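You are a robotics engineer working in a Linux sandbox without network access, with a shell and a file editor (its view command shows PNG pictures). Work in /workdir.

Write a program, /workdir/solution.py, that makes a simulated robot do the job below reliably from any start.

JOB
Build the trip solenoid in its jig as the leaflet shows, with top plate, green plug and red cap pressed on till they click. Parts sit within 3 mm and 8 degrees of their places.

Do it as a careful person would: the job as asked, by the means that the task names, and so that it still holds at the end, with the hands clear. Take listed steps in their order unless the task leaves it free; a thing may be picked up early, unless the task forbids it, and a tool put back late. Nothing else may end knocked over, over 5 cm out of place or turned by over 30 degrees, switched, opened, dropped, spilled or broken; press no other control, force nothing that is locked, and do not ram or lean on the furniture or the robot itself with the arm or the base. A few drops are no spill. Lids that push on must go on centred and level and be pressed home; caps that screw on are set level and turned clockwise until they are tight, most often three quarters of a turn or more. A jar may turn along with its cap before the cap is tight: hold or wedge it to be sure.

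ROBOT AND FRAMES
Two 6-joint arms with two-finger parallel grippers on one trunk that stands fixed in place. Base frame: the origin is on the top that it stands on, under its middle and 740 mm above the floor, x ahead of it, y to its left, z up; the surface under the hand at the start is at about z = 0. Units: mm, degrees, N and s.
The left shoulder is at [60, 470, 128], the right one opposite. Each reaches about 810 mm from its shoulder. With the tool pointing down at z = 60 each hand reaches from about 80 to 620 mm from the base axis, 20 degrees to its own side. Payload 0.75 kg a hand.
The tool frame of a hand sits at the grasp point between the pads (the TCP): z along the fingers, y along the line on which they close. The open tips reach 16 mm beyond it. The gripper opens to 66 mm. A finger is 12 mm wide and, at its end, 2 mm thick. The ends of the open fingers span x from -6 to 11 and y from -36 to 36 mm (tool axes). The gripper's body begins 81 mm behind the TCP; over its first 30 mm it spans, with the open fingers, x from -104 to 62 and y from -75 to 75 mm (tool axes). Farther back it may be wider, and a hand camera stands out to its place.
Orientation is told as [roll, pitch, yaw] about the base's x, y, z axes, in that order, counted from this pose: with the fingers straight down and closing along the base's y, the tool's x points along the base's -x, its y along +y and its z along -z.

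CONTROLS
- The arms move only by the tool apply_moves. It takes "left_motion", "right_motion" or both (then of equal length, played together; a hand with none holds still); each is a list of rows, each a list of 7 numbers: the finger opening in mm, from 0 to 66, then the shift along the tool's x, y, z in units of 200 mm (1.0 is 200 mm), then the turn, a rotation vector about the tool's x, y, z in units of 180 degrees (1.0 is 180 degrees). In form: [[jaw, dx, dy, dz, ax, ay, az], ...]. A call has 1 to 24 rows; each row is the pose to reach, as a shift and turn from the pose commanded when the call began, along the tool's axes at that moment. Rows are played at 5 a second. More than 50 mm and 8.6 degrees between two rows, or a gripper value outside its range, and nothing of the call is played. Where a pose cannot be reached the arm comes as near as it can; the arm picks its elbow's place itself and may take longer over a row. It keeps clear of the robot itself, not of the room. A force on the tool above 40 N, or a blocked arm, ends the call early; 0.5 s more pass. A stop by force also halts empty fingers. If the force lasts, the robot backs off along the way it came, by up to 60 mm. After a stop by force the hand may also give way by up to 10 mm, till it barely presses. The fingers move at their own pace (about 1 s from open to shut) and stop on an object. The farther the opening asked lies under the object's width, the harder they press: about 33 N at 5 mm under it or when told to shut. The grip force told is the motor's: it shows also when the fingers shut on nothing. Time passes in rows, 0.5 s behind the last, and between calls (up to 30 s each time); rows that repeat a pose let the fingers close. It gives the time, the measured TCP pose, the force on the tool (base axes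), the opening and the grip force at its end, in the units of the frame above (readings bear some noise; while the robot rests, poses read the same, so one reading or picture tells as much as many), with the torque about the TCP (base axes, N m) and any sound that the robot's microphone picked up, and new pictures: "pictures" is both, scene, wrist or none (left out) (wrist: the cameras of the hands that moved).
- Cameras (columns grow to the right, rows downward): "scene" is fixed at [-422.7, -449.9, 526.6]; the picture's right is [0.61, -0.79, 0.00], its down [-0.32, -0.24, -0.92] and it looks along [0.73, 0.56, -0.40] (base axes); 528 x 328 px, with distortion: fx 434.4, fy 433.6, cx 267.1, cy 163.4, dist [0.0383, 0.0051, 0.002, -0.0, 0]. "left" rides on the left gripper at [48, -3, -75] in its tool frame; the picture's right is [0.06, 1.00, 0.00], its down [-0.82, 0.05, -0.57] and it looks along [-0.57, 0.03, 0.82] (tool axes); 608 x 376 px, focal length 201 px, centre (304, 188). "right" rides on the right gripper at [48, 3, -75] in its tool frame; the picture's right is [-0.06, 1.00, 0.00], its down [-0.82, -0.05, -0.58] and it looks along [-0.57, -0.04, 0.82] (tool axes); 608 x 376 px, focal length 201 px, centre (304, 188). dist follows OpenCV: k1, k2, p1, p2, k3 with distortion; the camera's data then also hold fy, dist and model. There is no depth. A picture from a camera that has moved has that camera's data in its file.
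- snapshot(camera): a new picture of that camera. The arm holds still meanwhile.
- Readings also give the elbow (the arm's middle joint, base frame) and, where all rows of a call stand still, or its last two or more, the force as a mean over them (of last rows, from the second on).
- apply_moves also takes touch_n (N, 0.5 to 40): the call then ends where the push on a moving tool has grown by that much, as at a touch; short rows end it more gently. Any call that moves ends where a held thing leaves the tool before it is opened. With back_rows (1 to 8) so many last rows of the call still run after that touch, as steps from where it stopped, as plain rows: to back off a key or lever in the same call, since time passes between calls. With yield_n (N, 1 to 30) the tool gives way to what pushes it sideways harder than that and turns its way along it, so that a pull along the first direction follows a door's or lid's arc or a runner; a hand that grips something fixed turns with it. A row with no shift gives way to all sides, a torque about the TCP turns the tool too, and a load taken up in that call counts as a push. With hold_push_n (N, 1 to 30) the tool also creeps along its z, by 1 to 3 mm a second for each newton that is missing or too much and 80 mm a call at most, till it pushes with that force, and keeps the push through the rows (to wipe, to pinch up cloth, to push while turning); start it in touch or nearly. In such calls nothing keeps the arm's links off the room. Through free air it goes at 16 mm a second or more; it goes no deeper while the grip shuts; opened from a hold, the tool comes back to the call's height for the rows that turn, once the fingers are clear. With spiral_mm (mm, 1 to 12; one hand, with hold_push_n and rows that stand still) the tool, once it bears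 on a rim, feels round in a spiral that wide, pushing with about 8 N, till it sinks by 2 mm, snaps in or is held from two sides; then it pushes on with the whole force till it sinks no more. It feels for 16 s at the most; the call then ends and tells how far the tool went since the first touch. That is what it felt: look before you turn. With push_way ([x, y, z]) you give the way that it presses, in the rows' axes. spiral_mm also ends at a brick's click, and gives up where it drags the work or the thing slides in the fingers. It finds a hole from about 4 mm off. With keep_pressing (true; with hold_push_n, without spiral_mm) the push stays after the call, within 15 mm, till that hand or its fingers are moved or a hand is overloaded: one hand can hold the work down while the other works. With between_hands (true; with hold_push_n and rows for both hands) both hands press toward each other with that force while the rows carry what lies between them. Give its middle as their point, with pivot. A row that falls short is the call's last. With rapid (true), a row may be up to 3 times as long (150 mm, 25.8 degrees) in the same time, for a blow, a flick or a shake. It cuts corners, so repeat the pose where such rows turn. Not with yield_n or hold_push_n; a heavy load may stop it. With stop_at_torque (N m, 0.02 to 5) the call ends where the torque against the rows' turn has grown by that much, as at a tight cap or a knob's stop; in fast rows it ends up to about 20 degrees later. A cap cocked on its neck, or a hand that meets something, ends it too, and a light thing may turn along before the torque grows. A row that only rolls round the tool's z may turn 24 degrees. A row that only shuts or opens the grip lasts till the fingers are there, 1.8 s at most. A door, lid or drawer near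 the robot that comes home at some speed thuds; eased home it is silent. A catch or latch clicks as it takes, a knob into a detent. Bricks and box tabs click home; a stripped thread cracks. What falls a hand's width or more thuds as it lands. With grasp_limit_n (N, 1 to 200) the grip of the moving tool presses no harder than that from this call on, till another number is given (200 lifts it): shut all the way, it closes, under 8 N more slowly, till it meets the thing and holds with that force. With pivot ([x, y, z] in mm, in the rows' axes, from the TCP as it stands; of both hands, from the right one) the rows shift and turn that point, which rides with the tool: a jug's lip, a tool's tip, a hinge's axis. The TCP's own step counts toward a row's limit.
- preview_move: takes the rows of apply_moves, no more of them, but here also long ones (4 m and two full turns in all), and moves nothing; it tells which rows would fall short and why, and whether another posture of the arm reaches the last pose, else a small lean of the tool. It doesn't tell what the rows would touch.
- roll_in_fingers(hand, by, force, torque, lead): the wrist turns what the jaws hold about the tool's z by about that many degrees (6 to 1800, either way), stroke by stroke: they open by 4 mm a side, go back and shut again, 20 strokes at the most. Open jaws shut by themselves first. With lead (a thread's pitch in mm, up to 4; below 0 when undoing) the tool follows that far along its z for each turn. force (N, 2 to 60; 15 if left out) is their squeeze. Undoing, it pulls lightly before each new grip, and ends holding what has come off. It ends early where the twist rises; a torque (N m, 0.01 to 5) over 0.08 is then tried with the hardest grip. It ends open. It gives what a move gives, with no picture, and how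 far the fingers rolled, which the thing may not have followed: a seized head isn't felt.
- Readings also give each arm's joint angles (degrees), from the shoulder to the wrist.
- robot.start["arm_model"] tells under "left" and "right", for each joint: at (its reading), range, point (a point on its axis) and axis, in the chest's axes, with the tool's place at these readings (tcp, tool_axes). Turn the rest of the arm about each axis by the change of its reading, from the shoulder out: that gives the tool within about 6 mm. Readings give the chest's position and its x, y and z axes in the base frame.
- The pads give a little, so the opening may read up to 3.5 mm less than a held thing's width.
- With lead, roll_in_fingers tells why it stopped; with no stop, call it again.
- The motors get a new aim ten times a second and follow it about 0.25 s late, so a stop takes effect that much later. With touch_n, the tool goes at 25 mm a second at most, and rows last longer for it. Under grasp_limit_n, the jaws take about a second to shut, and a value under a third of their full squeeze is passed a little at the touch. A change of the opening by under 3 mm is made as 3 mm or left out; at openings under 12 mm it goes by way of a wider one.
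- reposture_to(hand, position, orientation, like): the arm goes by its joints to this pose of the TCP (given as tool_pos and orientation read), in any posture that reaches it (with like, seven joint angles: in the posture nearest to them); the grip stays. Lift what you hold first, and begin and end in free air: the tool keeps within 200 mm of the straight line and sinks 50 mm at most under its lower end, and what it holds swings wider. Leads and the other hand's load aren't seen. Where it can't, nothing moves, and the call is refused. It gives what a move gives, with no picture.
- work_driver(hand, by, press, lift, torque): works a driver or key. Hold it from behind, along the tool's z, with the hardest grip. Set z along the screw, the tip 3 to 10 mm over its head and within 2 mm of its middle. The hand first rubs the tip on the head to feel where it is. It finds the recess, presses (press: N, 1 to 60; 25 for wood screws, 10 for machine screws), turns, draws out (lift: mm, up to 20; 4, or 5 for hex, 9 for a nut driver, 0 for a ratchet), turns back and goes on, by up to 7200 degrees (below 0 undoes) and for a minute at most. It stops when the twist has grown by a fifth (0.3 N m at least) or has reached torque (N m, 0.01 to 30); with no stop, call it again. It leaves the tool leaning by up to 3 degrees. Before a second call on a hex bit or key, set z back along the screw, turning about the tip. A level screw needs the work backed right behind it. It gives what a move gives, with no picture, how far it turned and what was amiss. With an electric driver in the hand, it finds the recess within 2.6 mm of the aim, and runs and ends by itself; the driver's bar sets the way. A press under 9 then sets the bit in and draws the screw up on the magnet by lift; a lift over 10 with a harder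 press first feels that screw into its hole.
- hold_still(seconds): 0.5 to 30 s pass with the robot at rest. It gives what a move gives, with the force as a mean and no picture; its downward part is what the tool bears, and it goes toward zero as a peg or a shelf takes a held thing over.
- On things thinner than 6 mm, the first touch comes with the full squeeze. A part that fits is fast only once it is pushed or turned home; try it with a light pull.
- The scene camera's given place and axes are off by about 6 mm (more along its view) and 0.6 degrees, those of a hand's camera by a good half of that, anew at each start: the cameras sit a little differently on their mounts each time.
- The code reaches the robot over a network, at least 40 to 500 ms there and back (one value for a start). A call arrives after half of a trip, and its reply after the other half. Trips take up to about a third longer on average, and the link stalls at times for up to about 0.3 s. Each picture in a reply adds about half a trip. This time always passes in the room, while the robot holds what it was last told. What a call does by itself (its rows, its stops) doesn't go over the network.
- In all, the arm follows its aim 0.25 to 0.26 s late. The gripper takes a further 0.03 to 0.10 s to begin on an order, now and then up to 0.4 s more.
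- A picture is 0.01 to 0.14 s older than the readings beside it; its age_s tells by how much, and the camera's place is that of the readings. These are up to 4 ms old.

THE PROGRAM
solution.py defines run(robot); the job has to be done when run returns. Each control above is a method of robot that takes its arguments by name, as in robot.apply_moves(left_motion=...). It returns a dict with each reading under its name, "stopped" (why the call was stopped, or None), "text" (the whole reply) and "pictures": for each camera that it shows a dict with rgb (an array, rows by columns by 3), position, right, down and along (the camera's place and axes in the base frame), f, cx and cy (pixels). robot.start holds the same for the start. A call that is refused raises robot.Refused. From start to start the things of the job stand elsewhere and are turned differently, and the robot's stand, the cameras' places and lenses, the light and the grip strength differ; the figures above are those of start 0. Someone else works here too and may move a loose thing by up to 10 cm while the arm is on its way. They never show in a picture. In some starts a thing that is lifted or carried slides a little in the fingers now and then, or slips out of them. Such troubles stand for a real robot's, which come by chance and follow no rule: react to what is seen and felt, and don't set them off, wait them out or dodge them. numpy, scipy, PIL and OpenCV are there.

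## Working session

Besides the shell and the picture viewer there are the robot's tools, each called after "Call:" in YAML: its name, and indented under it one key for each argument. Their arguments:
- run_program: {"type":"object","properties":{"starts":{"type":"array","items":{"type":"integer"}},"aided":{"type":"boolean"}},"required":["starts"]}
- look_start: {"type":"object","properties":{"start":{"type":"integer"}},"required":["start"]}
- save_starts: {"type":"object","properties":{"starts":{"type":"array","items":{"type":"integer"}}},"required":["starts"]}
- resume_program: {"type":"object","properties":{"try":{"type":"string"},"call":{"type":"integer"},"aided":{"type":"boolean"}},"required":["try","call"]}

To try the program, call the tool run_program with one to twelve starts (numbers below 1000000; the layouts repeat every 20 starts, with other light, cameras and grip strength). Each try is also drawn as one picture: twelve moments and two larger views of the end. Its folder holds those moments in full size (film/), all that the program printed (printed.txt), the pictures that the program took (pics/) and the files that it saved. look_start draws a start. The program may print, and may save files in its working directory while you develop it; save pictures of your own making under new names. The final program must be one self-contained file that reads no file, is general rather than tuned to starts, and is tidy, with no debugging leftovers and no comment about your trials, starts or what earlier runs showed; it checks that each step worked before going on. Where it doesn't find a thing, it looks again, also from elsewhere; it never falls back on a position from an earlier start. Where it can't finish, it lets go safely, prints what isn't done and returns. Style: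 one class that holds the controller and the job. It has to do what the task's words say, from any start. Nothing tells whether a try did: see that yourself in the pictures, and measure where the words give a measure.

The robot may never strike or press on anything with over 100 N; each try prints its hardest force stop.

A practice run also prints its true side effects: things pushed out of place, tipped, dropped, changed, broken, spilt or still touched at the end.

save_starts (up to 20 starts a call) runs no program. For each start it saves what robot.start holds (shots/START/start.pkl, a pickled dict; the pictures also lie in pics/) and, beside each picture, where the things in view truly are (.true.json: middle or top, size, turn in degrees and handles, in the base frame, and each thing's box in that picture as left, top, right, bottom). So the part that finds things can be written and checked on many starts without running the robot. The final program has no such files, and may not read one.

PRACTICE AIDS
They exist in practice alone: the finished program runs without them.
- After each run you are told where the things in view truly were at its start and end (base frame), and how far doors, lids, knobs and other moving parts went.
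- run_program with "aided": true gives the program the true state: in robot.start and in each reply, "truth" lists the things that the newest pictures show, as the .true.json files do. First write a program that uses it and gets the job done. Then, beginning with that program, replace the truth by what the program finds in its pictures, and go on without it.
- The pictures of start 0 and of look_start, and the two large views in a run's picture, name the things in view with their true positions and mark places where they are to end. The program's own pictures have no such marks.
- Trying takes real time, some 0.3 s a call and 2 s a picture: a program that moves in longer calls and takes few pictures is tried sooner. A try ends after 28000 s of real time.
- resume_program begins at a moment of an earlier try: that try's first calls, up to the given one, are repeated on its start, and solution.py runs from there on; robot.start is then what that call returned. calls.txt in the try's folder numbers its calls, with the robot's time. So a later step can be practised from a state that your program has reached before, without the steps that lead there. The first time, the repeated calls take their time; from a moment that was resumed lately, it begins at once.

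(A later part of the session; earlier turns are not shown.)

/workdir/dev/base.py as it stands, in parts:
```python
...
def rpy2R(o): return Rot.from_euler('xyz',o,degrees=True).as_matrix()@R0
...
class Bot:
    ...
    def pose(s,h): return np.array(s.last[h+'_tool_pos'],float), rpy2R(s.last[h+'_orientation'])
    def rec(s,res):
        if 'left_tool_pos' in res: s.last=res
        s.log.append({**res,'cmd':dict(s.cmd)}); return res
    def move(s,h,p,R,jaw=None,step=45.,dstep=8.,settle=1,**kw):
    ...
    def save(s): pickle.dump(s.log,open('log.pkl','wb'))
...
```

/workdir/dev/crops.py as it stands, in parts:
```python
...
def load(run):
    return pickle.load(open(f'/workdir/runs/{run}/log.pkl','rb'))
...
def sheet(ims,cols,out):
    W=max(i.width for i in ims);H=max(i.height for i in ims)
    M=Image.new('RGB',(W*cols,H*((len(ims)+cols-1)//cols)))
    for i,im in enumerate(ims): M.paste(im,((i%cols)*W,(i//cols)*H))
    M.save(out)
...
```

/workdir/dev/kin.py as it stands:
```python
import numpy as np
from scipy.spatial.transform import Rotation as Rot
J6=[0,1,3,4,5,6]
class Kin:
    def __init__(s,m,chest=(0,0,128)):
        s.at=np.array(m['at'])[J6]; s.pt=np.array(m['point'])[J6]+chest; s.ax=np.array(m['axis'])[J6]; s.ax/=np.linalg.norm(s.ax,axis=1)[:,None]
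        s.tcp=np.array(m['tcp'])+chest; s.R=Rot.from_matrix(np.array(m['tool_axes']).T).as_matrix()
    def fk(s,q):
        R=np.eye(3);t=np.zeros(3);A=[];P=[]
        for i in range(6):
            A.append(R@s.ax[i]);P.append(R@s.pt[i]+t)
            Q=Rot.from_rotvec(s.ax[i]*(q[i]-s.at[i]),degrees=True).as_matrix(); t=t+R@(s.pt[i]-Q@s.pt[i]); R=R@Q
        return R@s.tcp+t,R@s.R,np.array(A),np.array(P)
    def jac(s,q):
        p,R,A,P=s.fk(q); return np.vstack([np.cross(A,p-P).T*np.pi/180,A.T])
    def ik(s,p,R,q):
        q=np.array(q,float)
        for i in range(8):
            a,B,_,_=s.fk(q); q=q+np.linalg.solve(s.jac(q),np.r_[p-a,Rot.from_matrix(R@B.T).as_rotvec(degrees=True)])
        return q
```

```bash
cd /workdir; python -c "
import json,pickle,numpy as np
for s in range(20):
    T={}
    import glob
    for f in glob.glob(f'shots/{s}/**/*.true.json',recursive=True):
        for t in json.load(open(f))['things']: T[t['name']]=t
    st=pickle.load(open(f'shots/{s}/start.pkl','rb'))
    print(s,' | '.join(f\"{n.split()[-1]} {T[n]['centre'][0]:.0f},{T[n]['centre'][1]:.0f},{T[n]['yaw']:.0f}\" for n in sorted(T)), np.round(st['left_tool_pos']),np.round(st['right_tool_pos']))
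print(st['arm_model'])
print(st['text'])
"
```

```text
0 core 272,44,-66 | leaflet 604,113,-105 | spring 360,-120,-20 | coil 215,229,73 | plunger 143,-105,98 | yoke 342,50,-90 | cap 209,-145,147 | plug 338,-73,-34 | plate 342,-270,27 [321. 150. 231.] [ 360. -214.  232.]
1 core 322,-225,76 | leaflet 580,-152,-90 | spring 451,-54,118 | coil 393,-152,-98 | plunger 454,47,-45 | yoke 342,-50,-90 | cap 203,-162,32 | plug 300,-323,109 | plate 282,68,133 [289.  29. 230.] [ 331. -323.  283.]
2 core 110,66,-39 | leaflet 443,58,-85 | spring 201,-65,69 | coil 150,153,-83 | plunger 130,-40,27 | yoke 192,50,-90 | cap 279,-60,-19 | plug 69,-135,129 | plate 174,-142,-160 [317. 158. 231.] [ 323. -145.  232.]
3 core 149,104,14 | leaflet 572,102,-88 | spring 337,121,-165 | coil 312,199,176 | plunger 293,130,119 | yoke 342,50,-90 | cap 417,191,-47 | plug 274,-36,30 | plate 105,-124,-163 [279. 219. 316.] [285. -53. 264.]
4 core 179,149,39 | leaflet 470,108,-86 | spring 130,-70,-1 | coil 194,274,-114 | plunger 287,-105,-133 | yoke 242,50,-90 | cap 315,45,-74 | plug 249,146,-174 | plate 196,-123,-7 [270. 229. 322.] [289. -23. 229.]
5 core 373,36,-145 | leaflet 567,101,-101 | spring 189,315,73 | coil 249,-24,-160 | plunger 356,-138,170 | yoke 292,100,-90 | cap 144,-157,36 | plug 301,-156,43 | plate 355,-65,74 [338. 106. 231.] [ 317. -159.  273.]
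6 core 348,-21,105 | leaflet 550,-17,-90 | spring 146,73,-129 | coil 201,176,112 | plunger 313,231,-156 | yoke 292,50,-90 | cap 200,-10,-29 | plug 253,-62,168 | plate 216,-147,154 [331. 127. 264.] [ 332. -124.  231.]
7 core 152,-17,154 | leaflet 587,-4,-85 | spring 414,336,-41 | coil 155,91,127 | plunger 420,50,151 | yoke 342,50,-90 | cap 234,-74,-47 | plug 313,147,-69 | plate 375,-103,34 [322. 146. 231.] [ 323. -144.  252.]
8 core 105,74,6 | leaflet 556,-40,-79 | spring 217,147,126 | coil 265,254,-72 | plunger 133,-150,41 | yoke 292,0,-90 | cap 303,-203,47 | plug 211,81,49 | plate 323,-111,71 [325. 141. 231.] [ 333. -118.  230.]
9 core 385,138,114 | leaflet 615,59,-100 | spring 244,110,8 | coil 403,216,111 | plunger 329,-101,144 | yoke 342,50,-90 | cap 316,-153,-153 | plug 198,-207,141 | plate 405,-116,-81 [300. 189. 253.] [ 339. -102.  230.]
10 core 394,145,83 | leaflet 540,65,-94 | spring 299,371,137 | coil 133,211,111 | plunger 294,251,31 | yoke 292,100,-90 | cap 274,-228,133 | plug 166,117,-2 | plate 155,38,106 [322. 268. 290.] [352. -45. 230.]
11 core 255,126,-3 | leaflet 612,115,-74 | spring 376,297,-54 | coil 326,229,-180 | plunger 280,194,11 | yoke 342,100,-90 | cap 271,54,-86 | plug 202,24,-168 | plate 402,-42,-159 [284. 211. 290.] [289. -22. 230.]
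12 core 361,92,-15 | leaflet 594,-81,-91 | spring 284,-49,-177 | coil 380,185,-142 | plunger 276,112,-126 | yoke 342,-50,-90 | cap 168,-189,5 | plug 355,-260,-36 | plate 128,-261,-29 [348.  66. 230.] [ 392. -265.  232.]
13 core 204,187,54 | leaflet 492,141,-84 | spring 162,-102,-108 | coil 286,210,86 | plunger 8,116,135 | cap 110,123,58 | plug 320,91,-29 | plate 300,-105,-121 [382. 463. 257.] [ 396. -470.  205.]
14 core 422,-39,72 | leaflet 594,-23,-97 | spring 281,-146,19 | coil 389,183,-37 | plunger 211,-190,-82 | yoke 342,-100,-90 | cap 430,-325,29 | plug 267,-392,-96 | plate 429,-410,167 [290.   6. 229.] [ 351. -279.  232.]
15 core 106,-14,-18 | leaflet 509,108,-82 | spring 227,64,-14 | coil 303,205,76 | plunger 385,-168,13 | yoke 292,0,-90 | cap 490,-197,-16 | plug 293,89,104 | plate 193,-108,5 [335. 114. 231.] [ 350. -230.  232.]
16 core 181,285,-70 | spring 360,198,119 | coil 398,453,42 | plunger 452,171,124 | cap 158,-102,-113 | plug 426,-214,-31 | plate 274,-17,-103 [332. 474. 300.] [ 396. -470.  205.]
17 core 121,1,-112 | leaflet 452,-3,-107 | spring 165,-81,-177 | coil 121,72,-50 | plunger 180,-30,-102 | yoke 242,50,-90 | cap 144,-129,-177 | plug 254,-30,-166 | plate 215,-139,180 [342.  96. 255.] [ 315. -163.  231.]
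18 core 238,-14,37 | leaflet 588,15,-82 | spring 328,173,-121 | coil 266,147,121 | plunger 285,-135,27 | yoke 342,50,-90 | cap 280,-75,97 | plug 189,98,60 | plate 397,-65,-32 [362. 209. 231.] [ 330. -128.  263.]
19 core 111,-153,78 | leaflet 456,-125,-83 | spring 183,-160,127 | coil 95,138,-85 | plunger 301,-119,-52 | yoke 242,-100,-90 | cap 191,-271,53 | plug 174,-339,-1 | plate 244,-210,177 [397. 471. 309.] [ 292. -334.  313.]
{'left': {'at': [-0.13, -1.89, 0.0, 76.7, 0.03, 105.8, -0.23], 'range': [[-175.0, 175.0], [-104.0, 70.0], [0.0, 0.0], [2.0, 178.0], [-175.0, 175.0], [-105.0, 126.0], [-175.0, 175.0]], 'point': [[60.0, 470.0, -48.0], [60.0, 470.0, 0.0], [60.0, 470.0, 0.0], [109.6, 470.1, 301.8], [302.7, 470.6, 354.2], [399.2, 470.8, 380.4], [398.0, 470.7, 275.7]], 'axis': [[0.0, 0.0, -1.0], [-0.0023, 1.0, 0.0], [0.0, 0.0, 0.0], [-0.0023, 1.0, 0.0], [-0.9651, -0.0022, -0.2619], [-0.0022, 1.0, -0.0004], [0.0108, 0.0004, 0.9999]], 'slides': [False, False, False, False, False, False, False], 'tcp': [397.1, 470.7, 180.7], 'tool_axes': [[-1.0, 0.001, 0.01], [0.001, 1.0, -0.0005], [-0.01, -0.0004, -1.0]]}, 'right': {'at': [30.55, -14.73, 0.0, 89.32, -0.05, 105.95, 30.43], 'range': [[-175.0, 175.0], [-104.0, 70.0], [0.0, 0.0], [2.0, 178.0], [-175.0, 175.0], [-105.0, 126.0], [-175.0, 175.0]], 'point': [[60.0, -470.0, -48.0], [60.0, -470.0, 0.0], [60.0, -470.0, 0.0], [43.9, -479.5, 305.3], [210.0, -381.5, 358.4], [293.0, -332.5, 385.0], [292.2, -333.1, 280.3]], 'axis': [[0.0, 0.0, 1.0], [-0.5083, 0.8612, 0.0], [0.0, 0.0, 0.0], [-0.5083, 0.8612, 0.0], [0.8303, 0.49, 0.2657], [-0.5081, 0.8613, -0.0008], [-0.0078, -0.0055, -1.0]], 'slides': [False, False, False, False, False, False, False], 'tcp': [291.5, -333.6, 185.3], 'tool_axes': [[-1.0, -0.0011, 0.007], [-0.0011, 1.0, -0.0055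], [-0.007, -0.0055, -1.0]]}}
t: 0.0
left_tool_pos: [397.2, 470.6, 308.6]
left_orientation: [0.0, 0.6, -0.1]
left_wrist_force: [0.6, -0.2, -0.6]
left_moment: [-0.02, -0.01, -0.02]
left_width: 66.1
left_grasp_force: 0.0
left_joint angles: [-0.1, -1.9, 0.0, 76.7, 0.0, 105.8, -0.2]
left_elbow: [110.0, 470.2, 430.2]
right_tool_pos: [291.5, -333.6, 313.1]
right_orientation: [-0.3, 0.4, 0.1]
right_wrist_force: [0.1, 0.1, -0.7]
right_moment: [0.02, 0.03, 0.01]
right_width: 66.1
right_grasp_force: 0.1
right_joint angles: [30.5, -14.7, 0.0, 89.3, 0.0, 105.9, 30.4]
right_elbow: [43.9, -478.9, 433.1]
chest position: [-0.0, -0.0, 127.9]
chest axes: [[1.0, 0.0, 0.0], [0.0, 1.0, 0.0], [0.0, 0.0, 1.0]]
```

View /workdir/start0/pics/000_left.png

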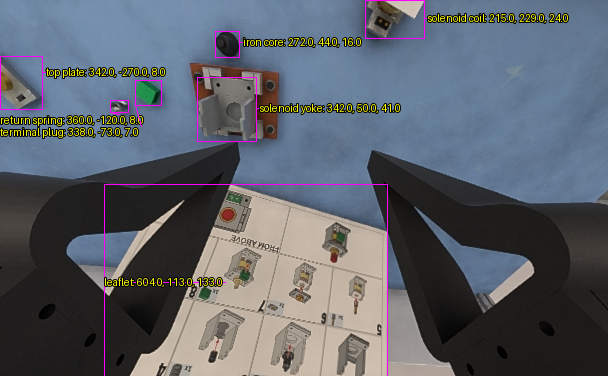

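```bash
cd /workdir; python dev/crops.py 005_start0 60 2 6 core spring cap plunger plug plate coil yoke; cat runs/005_start0/solution.py | tail -32
```

```text
    T=truth(robot.start)
    def orbit(h,name,yaws,zt,back,pitch):
        c=np.array(T[name]['centre'])
        for i,y in enumerate(yaws):
            R=rpy2R([0,pitch,y]); f=np.array([np.cos(np.radians(y)),np.sin(np.radians(y)),0])
            p=c-f*back; p[2]=zt
            if i==0:
                q=b.pose(h)[0]; q[2]=max(q[2],130); b.move(h,q,b.pose(h)[1])
                b.move(h,[p[0],p[1],140],R)
            b.move(h,p,R)
            r=b.move(h,p,R,pictures='wrist'); b.log[-1]['tag']=(h,name)
            print(name,p.round(),r[h+'_tool_pos'],r[h+'_orientation'],r['stopped'])
    b.move('right',[300,-330,250],rpy2R([0,0,0]))
    orbit('left','solenoid yoke',[0,-45,-90,-135],105,0,0)
    orbit('left','solenoid yoke',[-135,-90,-45,0,40],100,35,-30)
    orbit('left','solenoid coil',[30,-17,-62,-107,-150],80,0,0)
    orbit('left','solenoid coil',[-150,-107,-62,-17,30],65,35,-30)
    orbit('left','iron core',[0,-45],60,10,0)
    orbit('left','iron core',[0,-45],50,25,-35)
    b.move('left',b.pose('left')[0]+[0,0,100],b.pose('left')[1])
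    b.move('left',[300,330,250],rpy2R([0,0,0]))
    orbit('right','top plate',[0,27,72,117],45,0,0)
    orbit('right','top plate',[117,72,27],40,25,-35)
    orbit('right','terminal plug',[-34,11,56,101,146],45,-10,0)
    orbit('right','terminal plug',[146,101,56,11,-34],42,15,-35)
    orbit('right','return spring',[0,45],45,-10,0)
    orbit('right','return spring',[45,0],42,15,-35)
    orbit('right','striker cap',[0,45],45,-10,0)
    orbit('right','striker cap',[45,80],42,15,-35)
    orbit('right','solenoid plunger',[80,45],75,-10,0)
    orbit('right','solenoid plunger',[45,80],70,25,-35)
    b.save()
```

View /workdir/pics/m.png

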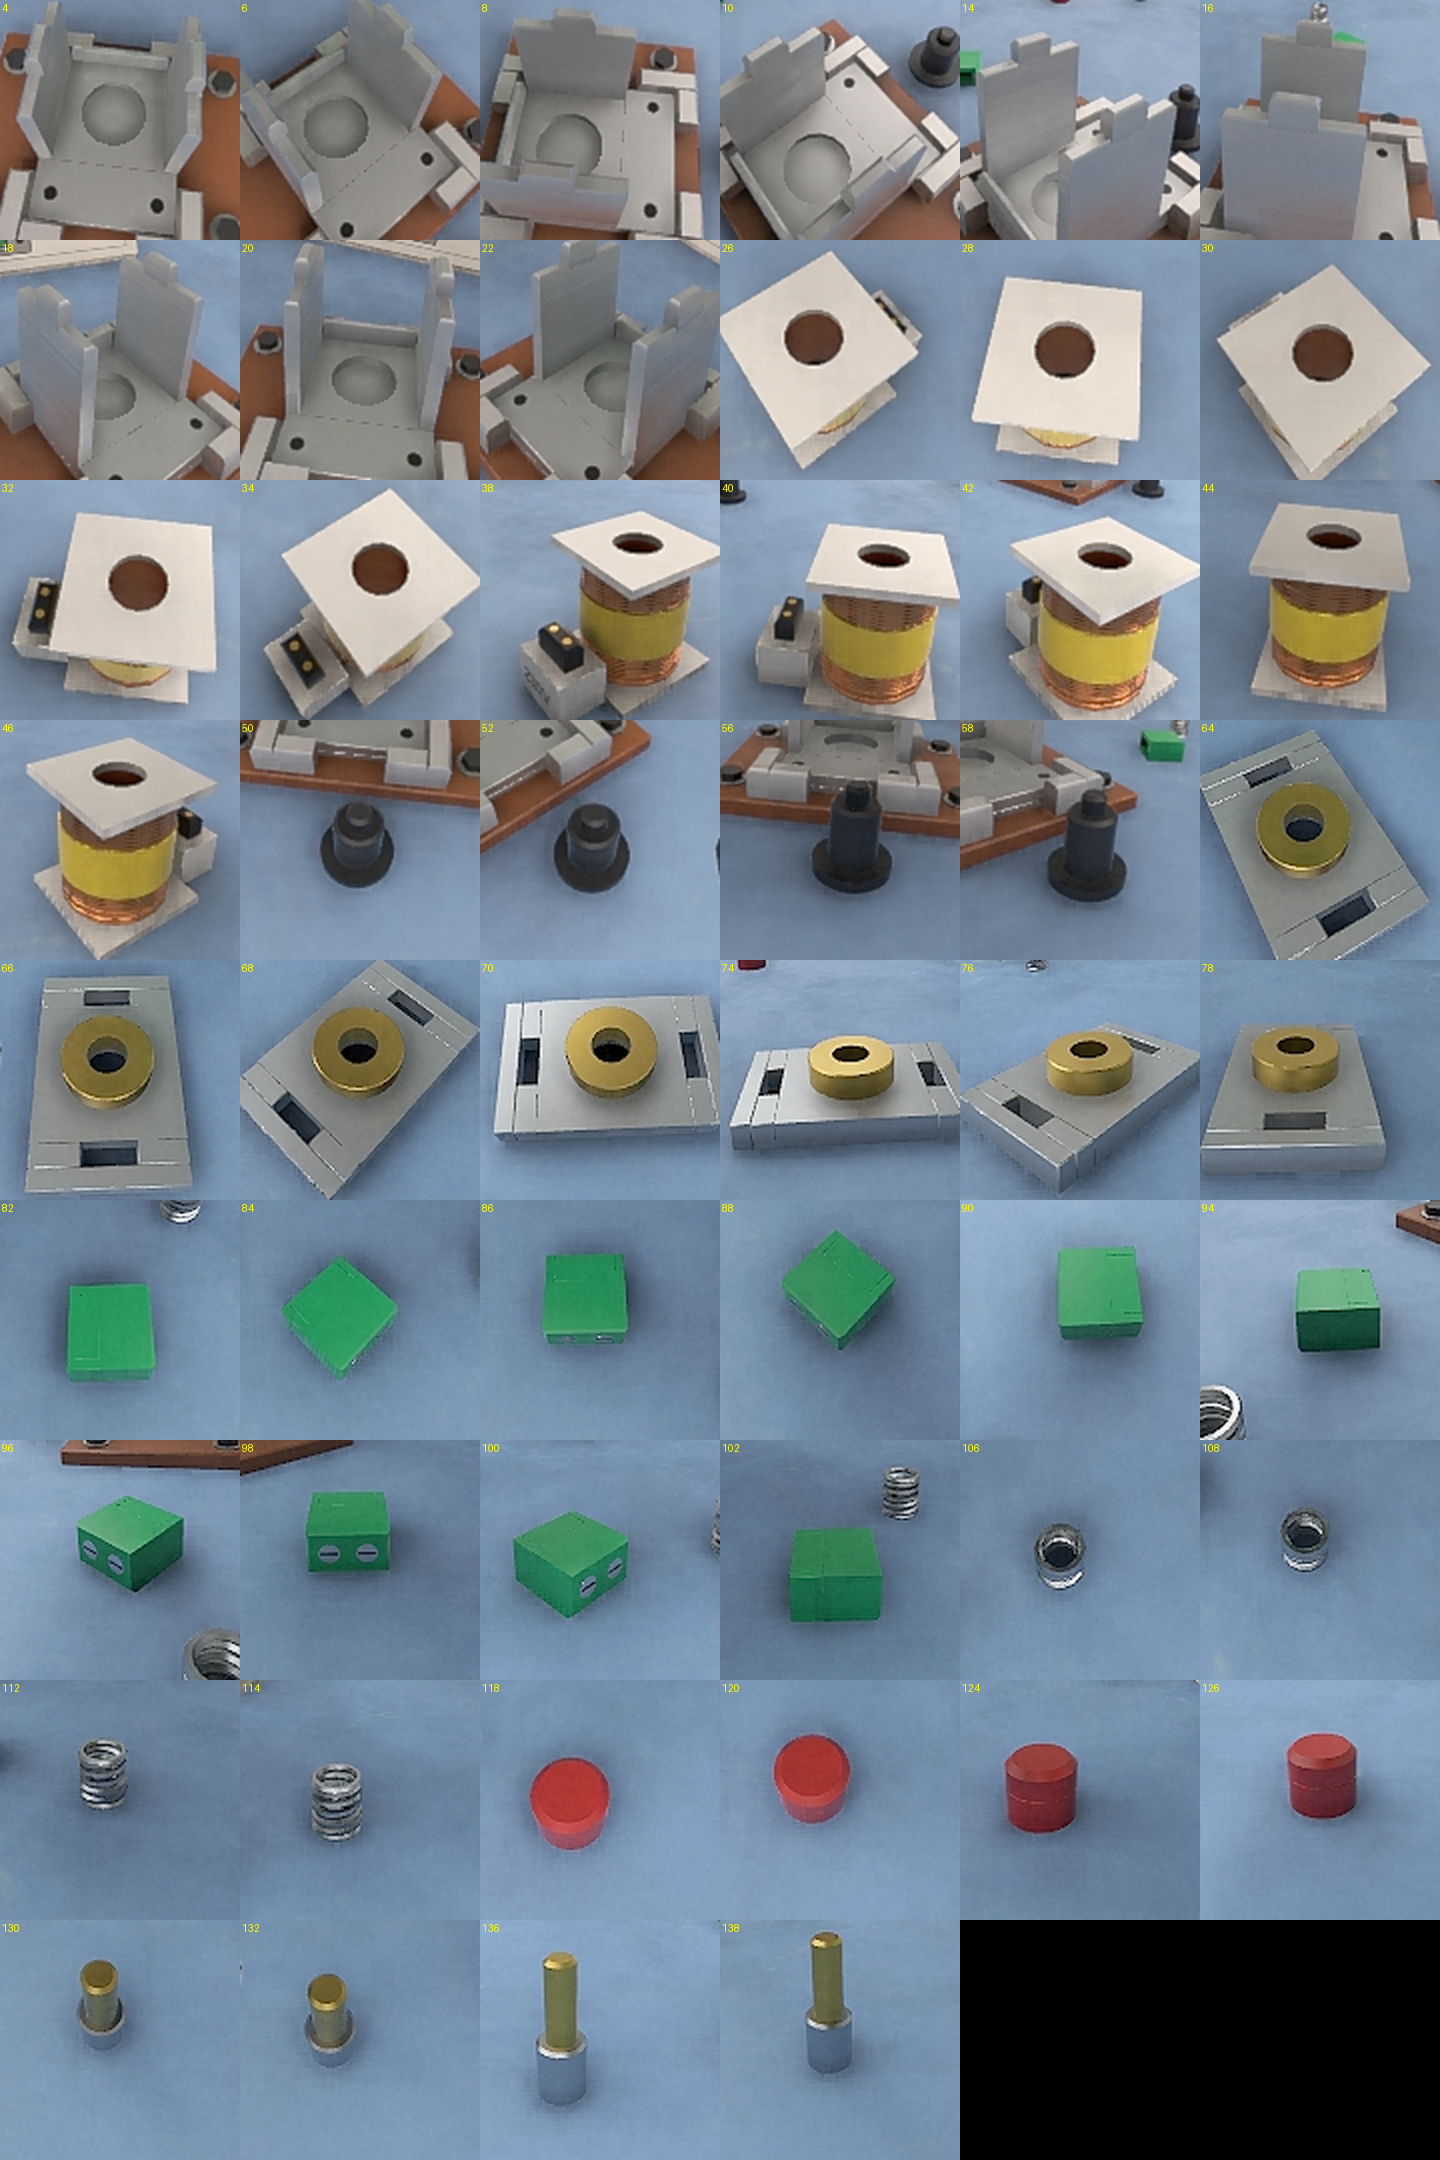

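```bash
cd /workdir; tail -22 runs/006_start8/solution.py; python - <<'E'
import sys; sys.path.insert(0,'dev')
from crops import *
log=load('006_start8'); ims=[]
for k,r in enumerate(log):
    if r.get('pictures') and r.get('tag',(0,0))[1] not in('jig','jaw'):
        for c,p in r['pictures'].items():
            if k>0: print(k,r.get('tag'),c,r['left_tool_pos'],r['left_orientation'],r['right_tool_pos'],r['right_orientation']); ims.append(Image.fromarray((255*(p['rgb']/255.)**.6).astype('uint8')))
sheet(ims[:6],2,'pics/m.png')
print({k:v for k,v in log[5]['pictures']['left'].items() if k!='rgb'} if log[5].get('pictures') else log[5].keys())
E
cat > dev/e4.py <<'E'
def run(robot):
    import os
    print(os.getcwd(), os.path.exists('/workdir/dev/base.py'))
    b=Bot(robot); h='left'; K=Kin(robot.start['arm_model'][h])
    def show(t):
        q=K.ik(*b.pose(h),np.array(b.last[h+'_joint angles'])[J6]); qc=K.ik(*b.cmd[h],q); print(t,'t',b.last['t'],'q',q.round(1),'cmd-q',(qc-q).round(2))
    r=robot.preview_move(left_motion=[[66,0,0,.2,0,0,0]]); print({k:v for k,v in r.items()})
    r=robot.preview_move(left_motion=[[66,0,0,.2,0,0,0],[66,1.2,-.6,.7,0,0,0],[66,-1.2,-1.6,.7,0,0,0]]); print(r['text'])
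    def tour(name):
        for p,o in(([250,250,150],[0,0,0]),([250,250,100],[0,0,0]),([300,50,150],[0,0,-90]),([300,50,100],[0,0,-90]),([350,400,150],[0,0,40]),([350,400,100],[0,0,40])):
            b.move(h,p,rpy2R(o),step=20,settle=3); show(name)
    b.move('right',[300,-430,250],rpy2R([0,0,0]))
    tour('a')
    r=b.rec(robot.reposture_to(hand=h,position=[300,300,200],orientation=[0,0,0])); print(r['text']); b.cmd[h]=(np.array([300.,300,200]),rpy2R([0,0,0])); show('rep')
    tour('b')
    r=b.rec(robot.reposture_to(hand=h,position=[350,400,110],orientation=[0,0,40])); b.cmd[h]=(np.array([350.,400,110]),rpy2R([0,0,40])); show('rep')
    tour('c')
    for x in(160,140,120,100,80):
      for yaw in(0,-90,-150,90):
        try:
            p0,Rc=b.cmd[h]; d=Rc.T@(np.array([x,0,30])-p0); rows=[]
            for f in(.25,.5,.75,1): rows.append([66.,*map(float,d*f/200),0.,0.,-(yaw-40)*f/180])
            print(x,yaw,robot.preview_move(left_motion=rows)['text'][:300])
        except robot.Refused as e: print('ref',e)
    b.save()
E
cat dev/base.py dev/kin.py dev/e4.py > solution.py
```

```text
        for i in range(26):
            y=-sg*(110-i*6)+rng.uniform(-10,10); pit=rng.choice([0,0,0,-15,-25]); z=rng.uniform(105,150)
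            f=np.array([np.cos(np.radians(y)),np.sin(np.radians(y)),0])
            p=O+rng.uniform(-30,30,3)+f*pit*2; p[2]=z
            v=(p-S)[:2]; L=np.linalg.norm(v); p[:2]=S[:2]+v*min(1,555/L)
            b.move(h,p,rpy2R([rng.uniform(-5,5),pit,y]),settle=2,pictures='wrist'); b.tag(h,'jig')
        p=O+[0,0,110]; v=(p-S)[:2]; p[:2]=S[:2]+v*min(1,540/np.linalg.norm(v)); R=rpy2R([0,0,-90*sg])
        b.move(h,p,R,settle=0); b.tag(h,'settle')
        for k in range(3): b.hold(.5); b.tag(h,'settle')
        for ax in range(3):
            for d in [1]*5+[-1]*10+[1]*5:
                p=p+np.eye(3)[ax]*d*1.5; b.move(h,p,R,settle=0); b.tag(h,'step',ax,d)
        for k in range(40):
            b.move(h,p+rng.normal(0,3,3),Rot.from_rotvec(rng.normal(0,.5,3),degrees=True).as_matrix()@R,settle=0); b.tag(h,'rand')
        b.move(h,[250,330*sg,230],rpy2R([0,0,0]))
    b.move('left',[250,100,230],rpy2R([0,0,0]),jaw=20)
    for q,o in(([250,-40,200],[0,-50,90]),([250,-20,240],[0,-60,90]),([170,-40,200],[0,-50,60])):
        b.move('right',q,rpy2R(o),settle=3,pictures='wrist'); b.tag('right','other')
    b.move('right',[250,-40,200],rpy2R([0,-50,90]))
    for y in(-45,-90,-135):
        b.move('left',[250,100,230],rpy2R([0,0,y])); b.snap('right'); b.tag('right','other')
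    b.save()
280 ('right', 'other') right [248.7, 100.8, 233.1] [-0.2, -0.3, 0.0] [249.6, -42.0, 202.8] [-0.7, -50.2, 90.6]
281 ('right', 'other') right [248.9, 100.6, 233.4] [-0.2, -0.3, 0.0] [248.7, -21.8, 236.2] [0.6, -59.2, 89.9]
282 ('right', 'other') right [248.9, 100.4, 233.4] [-0.3, -0.3, 0.0] [170.6, -38.8, 197.7] [-1.1, -50.0, 61.0]Traceback (most recent call last):
  File "<stdin>", line 7, in <module>
KeyError: 'left_tool_pos'
```

View /workdir/pics/m.png

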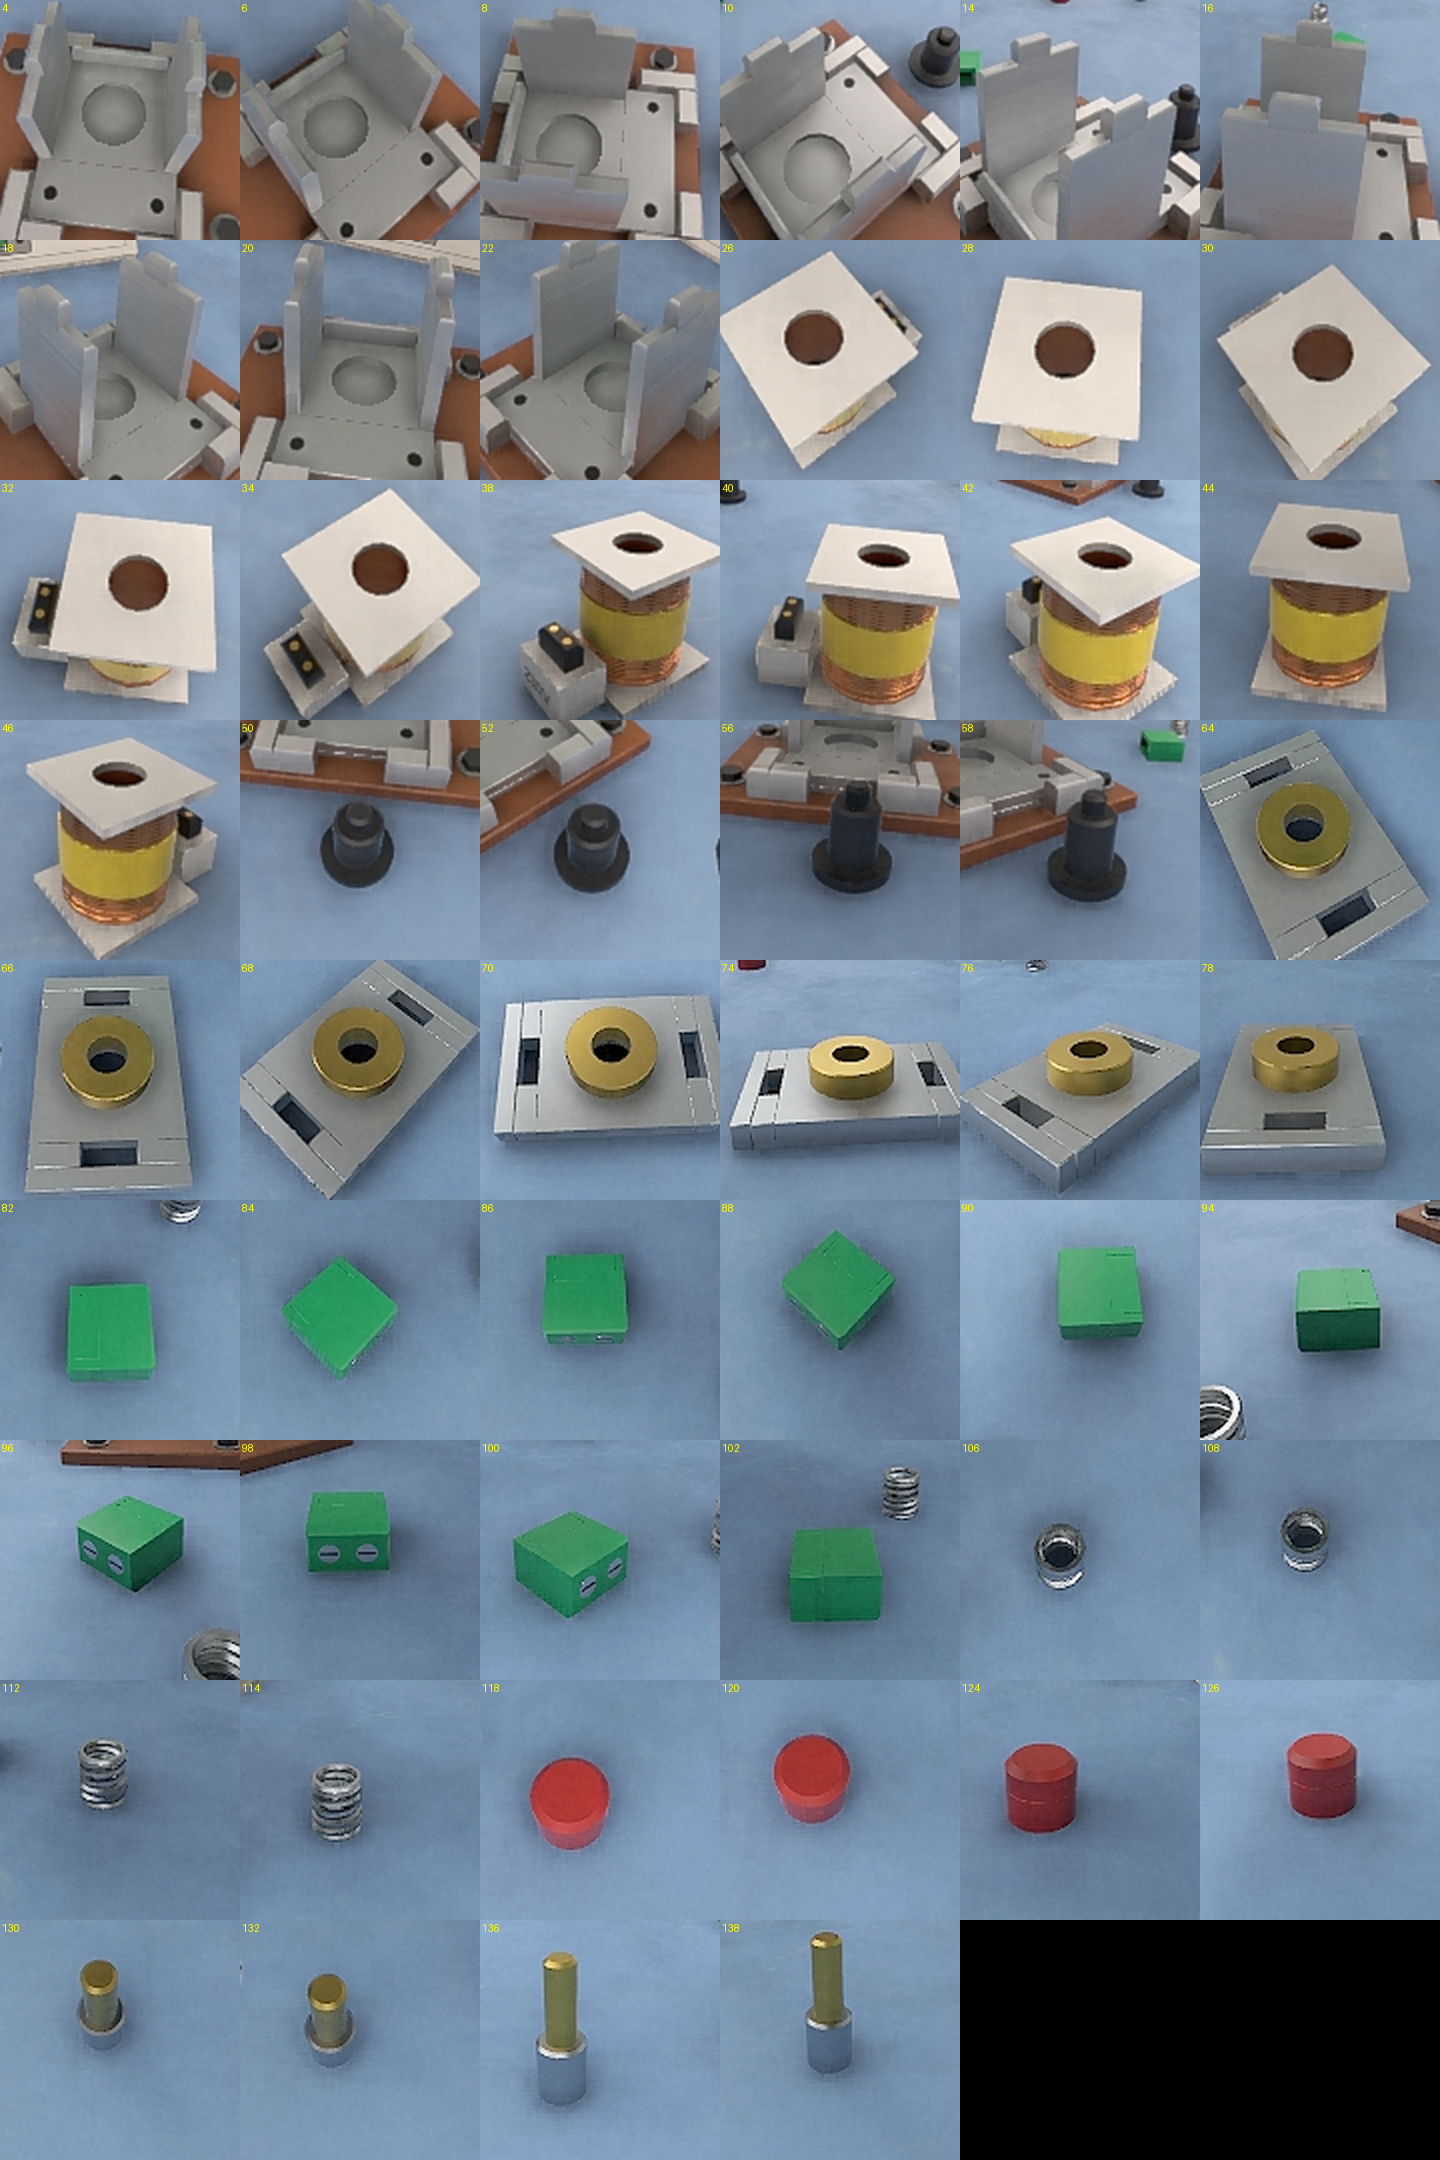

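Call:
run_program:
  starts: [0]

```text
start 0: the program ran to its end; ended at 55 s after 43 calls; force stops 0; side effects: none; picture: runs/009_start0/film.png
truly, at the start (base frame, mm): iron core middle [272.0, 44.0, 16.0], turned -66.0 degrees; return spring middle [360.0, -120.0, 8.0], turned -20.0 degrees; solenoid coil middle [215.0, 229.0, 24.0], turned 73.0 degrees; solenoid plunger middle [143.0, -105.0, 24.0], turned 98.0 degrees; top plate middle [342.0, -270.0, 8.0], turned 27.0 degrees; terminal plug middle [338.0, -73.0, 7.0], turned -34.0 degrees; striker cap middle [209.0, -145.0, 9.0], turned 147.0 degrees; solenoid yoke middle [342.0, 50.0, 41.0], turned -90.0 degrees; leaflet middle [604.0, 113.0, 133.0], turned -105.0 degrees
truly, at the end (base frame, mm): iron core middle [272.0, 44.0, 16.0], turned -66.0 degrees; return spring middle [360.0, -120.0, 8.0], turned -20.0 degrees; solenoid coil middle [215.0, 229.0, 24.0], turned 73.0 degrees; solenoid plunger middle [143.0, -105.0, 24.0], turned 98.0 degrees; top plate middle [342.0, -270.0, 8.0], turned 27.0 degrees; terminal plug middle [338.0, -73.0, 7.0], turned -34.0 degrees; striker cap middle [209.0, -145.0, 9.0], turned 147.0 degrees; solenoid yoke middle [342.0, 50.0, 41.0], turned -90.0 degrees; leaflet middle [604.0, 113.0, 133.0], turned -105.0 degrees
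] cmd-q [ 0.11  0.02  0.08 -0.01 -0.24  0.21]
b t 23.9 q [ 49.2  -7.1 123.4  -0.   63.9  49. ] cmd-q [ 0.01 -0.06  0.06  0.06 -0.22  0.08]
b t 27.5 q [ 60.2  26.3  68.9  -0.2  85.9 -29.3] cmd-q [ 0.03 -0.43 -0.59  0.14 -0.05 -0.48]
b t 29.3 q [ 60.2  28.   75.1  -0.1  77.7 -29.4] cmd-q [ 0.01 -0.54  0.29  0.08 -0.5  -0.41]
b t 34.1 q [ 13.8  -7.7 115.4  -0.2  73.7  53.6] cmd-q [-0.28 -1.57  0.14  0.24  0.11 -0.04]
b t 35.9 q [ 13.8  -5.6 121.8  -0.2  64.2  53.6] cmd-q [-0.23 -0.13  0.22  0.26 -0.42 -0.14]
rep t 36.8 q [ 13.8  -5.6 121.6  -0.2  65.6  53.7] cmd-q [-0.19 -1.   -0.83  0.2   0.23 -0.17]
c t 40.0 q [ 48.7 -10.5 117.8   0.   73.7  49. ] cmd-q [ 0.44 -0.21 -0.81  0.01  0.1   0.14]
c t 41.8 q [ 48.9  -7.4 123.5   0.   64.   49. ] cmd-q [ 0.32  0.27 -0.04 -0.01 -0.38  0.13]
c t 45.4 q [ 60.2  26.   69.5  -0.1  85.5 -29.5] cmd-q [ 0.09 -0.14 -1.2   0.09  0.36 -0.33]
c t 47.2 q [ 60.2  27.6  75.5  -0.1  77.3 -29.6] cmd-q [ 0.09 -0.15 -0.12  0.02 -0.17 -0.22]
c t 52.0 q [ 1.390e+01 -7.800e+00  1.154e+02 -1.000e-01  7.370e+01  5.360e+01] cmd-q [-0.37 -1.53  0.16  0.18  0.13 -0.11]
c t 53.8 q [ 13.8  -5.6 121.8  -0.2  64.1  53.6] cmd-q [-0.24 -0.13  0.17  0.2  -0.28 -0.13]
160 0 every row is in reach
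160 -90 every row is in reach
160 -150 every row is in reach
160 90 every row is in reach
140 0 every row is in reach
140 -90 every row is in reach
140 -150 every row is in reach
140 90 every row is in reach
120 0 every row is in reach
120 -90 every row is in reach
120 -150 every row is in reach
120 90 every row is in reach
100 0 every row is in reach
100 -90 left hand would fall short: row 4 (row 4: the arm would meet the robot's body; short by 4.0 mm and 1.0 degrees; no clear posture reaches the last pose from here; it does with the tool turned by [0.0, 15.0, 0.0] degrees about the base axes)
100 -150 every row is in reach
100 90 left hand would fall short: row 4 (row 4: the arm would meet the robot's body; short by 5.0 mm and 1.0 degrees; no clear posture reaches the last pose from here; it does with the tool turned by [-11.0, 11.0, 0.0] degrees about the base axes)
80 0 every row is in reach
80 -90 left hand would fall short: row 4 (row 4: the arm would meet the robot's body; short by 31.0 mm and 8.0 degrees; no clear posture reaches the last pose from here)
80 -150 every row is in reach
80 90 left hand would fall short: row 4 (row 4: the arm would meet the robot's body; short by 35.0 mm and 4.0 degrees; no clear posture reaches the last pose from here)
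```

```bash
cd /workdir; head -c 2500 runs/009_start0/printed.txt; python - <<'E'
import sys; sys.path.insert(0,'dev')
from crops import *
log=load('006_start8'); ims=[]
for k,r in enumerate(log):
    if r.get('pictures') and r.get('tag',(0,0))[1]=='other':
        for c,p in r['pictures'].items(): ims.append(Image.fromarray((255*(p['rgb']/255.)**.6).astype('uint8')).rotate(180))
sheet([ims[i] for i in(0,1,3,4)],2,'pics/m.png')
print({k:v for k,v in p.items() if k!='rgb'}, r.keys())
E
```

```text
/workdir/runs/009_start0 True
{'stopped': None, 'text': 'every row is in reach', 'every row is in reach': '', 'pictures': {}}
left hand would fall short: row 3 (row 3: the arm is stretched; short by 283.0 mm and 0.0 degrees; no clear posture reaches the last pose from here)
a t 4.9 q [ 49.2  -9.9 116.5   0.   74.1  49.2] cmd-q [-0.05 -0.78  0.45  0.02 -0.31 -0.06]
a t 6.7 q [ 49.3  -7.9 123.2  -0.   63.9  49.3] cmd-q [-0.14  0.81  0.3   0.07 -0.26 -0.17]
a t 10.3 q [ 60.1  25.3  68.9  -0.1  85.5 -29.8] cmd-q [ 0.12  0.63 -0.58  0.11  0.36  0.01]
a t 12.1 q [ 60.2  26.9  75.   -0.1  77.3 -29.8] cmd-q [ 0.07  0.59  0.43  0.09 -0.16  0.05]
a t 16.9 q [ 13.4  -8.4 115.3   0.6  73.6  53. ] cmd-q [ 0.19 -0.92  0.27 -0.58  0.24  0.56]
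a t 18.7 q [ 13.3  -6.3 121.8   0.8  63.9  52.8] cmd-q [ 0.23  0.61  0.21 -0.76 -0.08  0.66]
t: 19.9
left_tool_pos: [299.8, 301.3, 187.8]
left_orientation: [1.1, 1.6, 0.5]
left_wrist_force: [0.2, -0.4, -6.2]
left_moment: [-0.16, -0.2, 0.04]
left_width: 66.0
left_grasp_force: 0.0
left_joint angles: [35.1, -10.5, 0.0, 109.4, 0.1, 83.1, 35.5]
left_elbow: [63.0, 467.9, 434.1]
right_tool_pos: [300.3, -430.4, 247.9]
right_orientation: [0.3, 0.4, 0.1]
right_wrist_force: [2.8, 1.2, 0.8]
right_moment: [-0.02, -0.01, 0.0]
right_width: 66.0
right_grasp_force: 0.1
right_joint angles: [9.0, -21.5, 0.0, 107.9, 0.3, 94.0, 9.0]
right_elbow: [6.0, -479.0, 429.1]
chest position: [-0.1, -0.0, 128.1]
chest axes: [[1.0, 0.0, 0.0], [0.0, 1.0, 0.0], [0.0, 0.0, 1.0]]
rep t 19.9 q [ 3.510e+01 -1.060e+01  1.094e+02  1.000e-01  8.310e+01  3.550e+01] cmd-q [ 0.21 -1.41 -0.97 -0.04  0.43 -0.27]
b t 22.1 q [ 49.1 -10.7 116.9   0.   74.   48.9] cmd-q [ 0.11  0.02  0.08 -0.01 -0.24  0.21]
b t 23.9 q [ 49.2  -7.1 123.4  -0.   63.9  49. ] cmd-q [ 0.01 -0.06  0.06  0.06 -0.22  0.08]
b t 27.5 q [ 60.2  26.3  68.9  -0.2  85.9 -29.3] cmd-q [ 0.03 -0.43 -0.59  0.14 -0.05 -0.48]
b t 29.3 q [ 60.2  28.   75.1  -0.1  77.7 -29.4] cmd-q [ 0.01 -0.54  0.29  0.08 -0.5  -0.41]
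b t 34.1 q [ 13.8  -7.7 115.4  -0.2  73.7  53.6] cmd-q [-0.28 -1.57  0.14  0.24  0.11 -0.04]
b t 35.9 q [ 13.8  -5.6 121.8  -0.2  64.2  53.6] cmd-q [-0.23 -0.13  0.22  0.26 -0.42 -0.14]
rep t 36.8 q [ 13.8  -5.6 121.6  -0.2  65.6  53.7] cmd-q [-0.19 -1.   -0.83  0.2   0.23 -0.17]
c t 40.0 q [ 48.7 -10.5 117.8   0.   73.7  49. ] cmd-q [ 0.44 -0.21 -0.81  0.01  0.1   0.14]
c t 41.8 q [ 48.9  -7.4 123.5   0.   64.   49. ] cmd-q [ 0.32  0.27 -0.04 -0.01 -0.38  0.13]
c t 45.4 q [ 60.2  26.   69.5  -0.1  85.5 -2{'position': array([ 246.6, -128.5,  215. ]), 'right': array([-0.9987,  0.0362,  0.0356]), 'down': array([0.0384, 0.0795, 0.9961]), 'along': array([ 0.0332,  0.9962, -0.0808]), 'f': 201.1, 'cx': 304.0, 'cy': 188.0, 'age_s': 0.046} dict_keys(['stopped', 'text', 'taken', 'truth', 'pictures', 'cmd', 'tag'])
```

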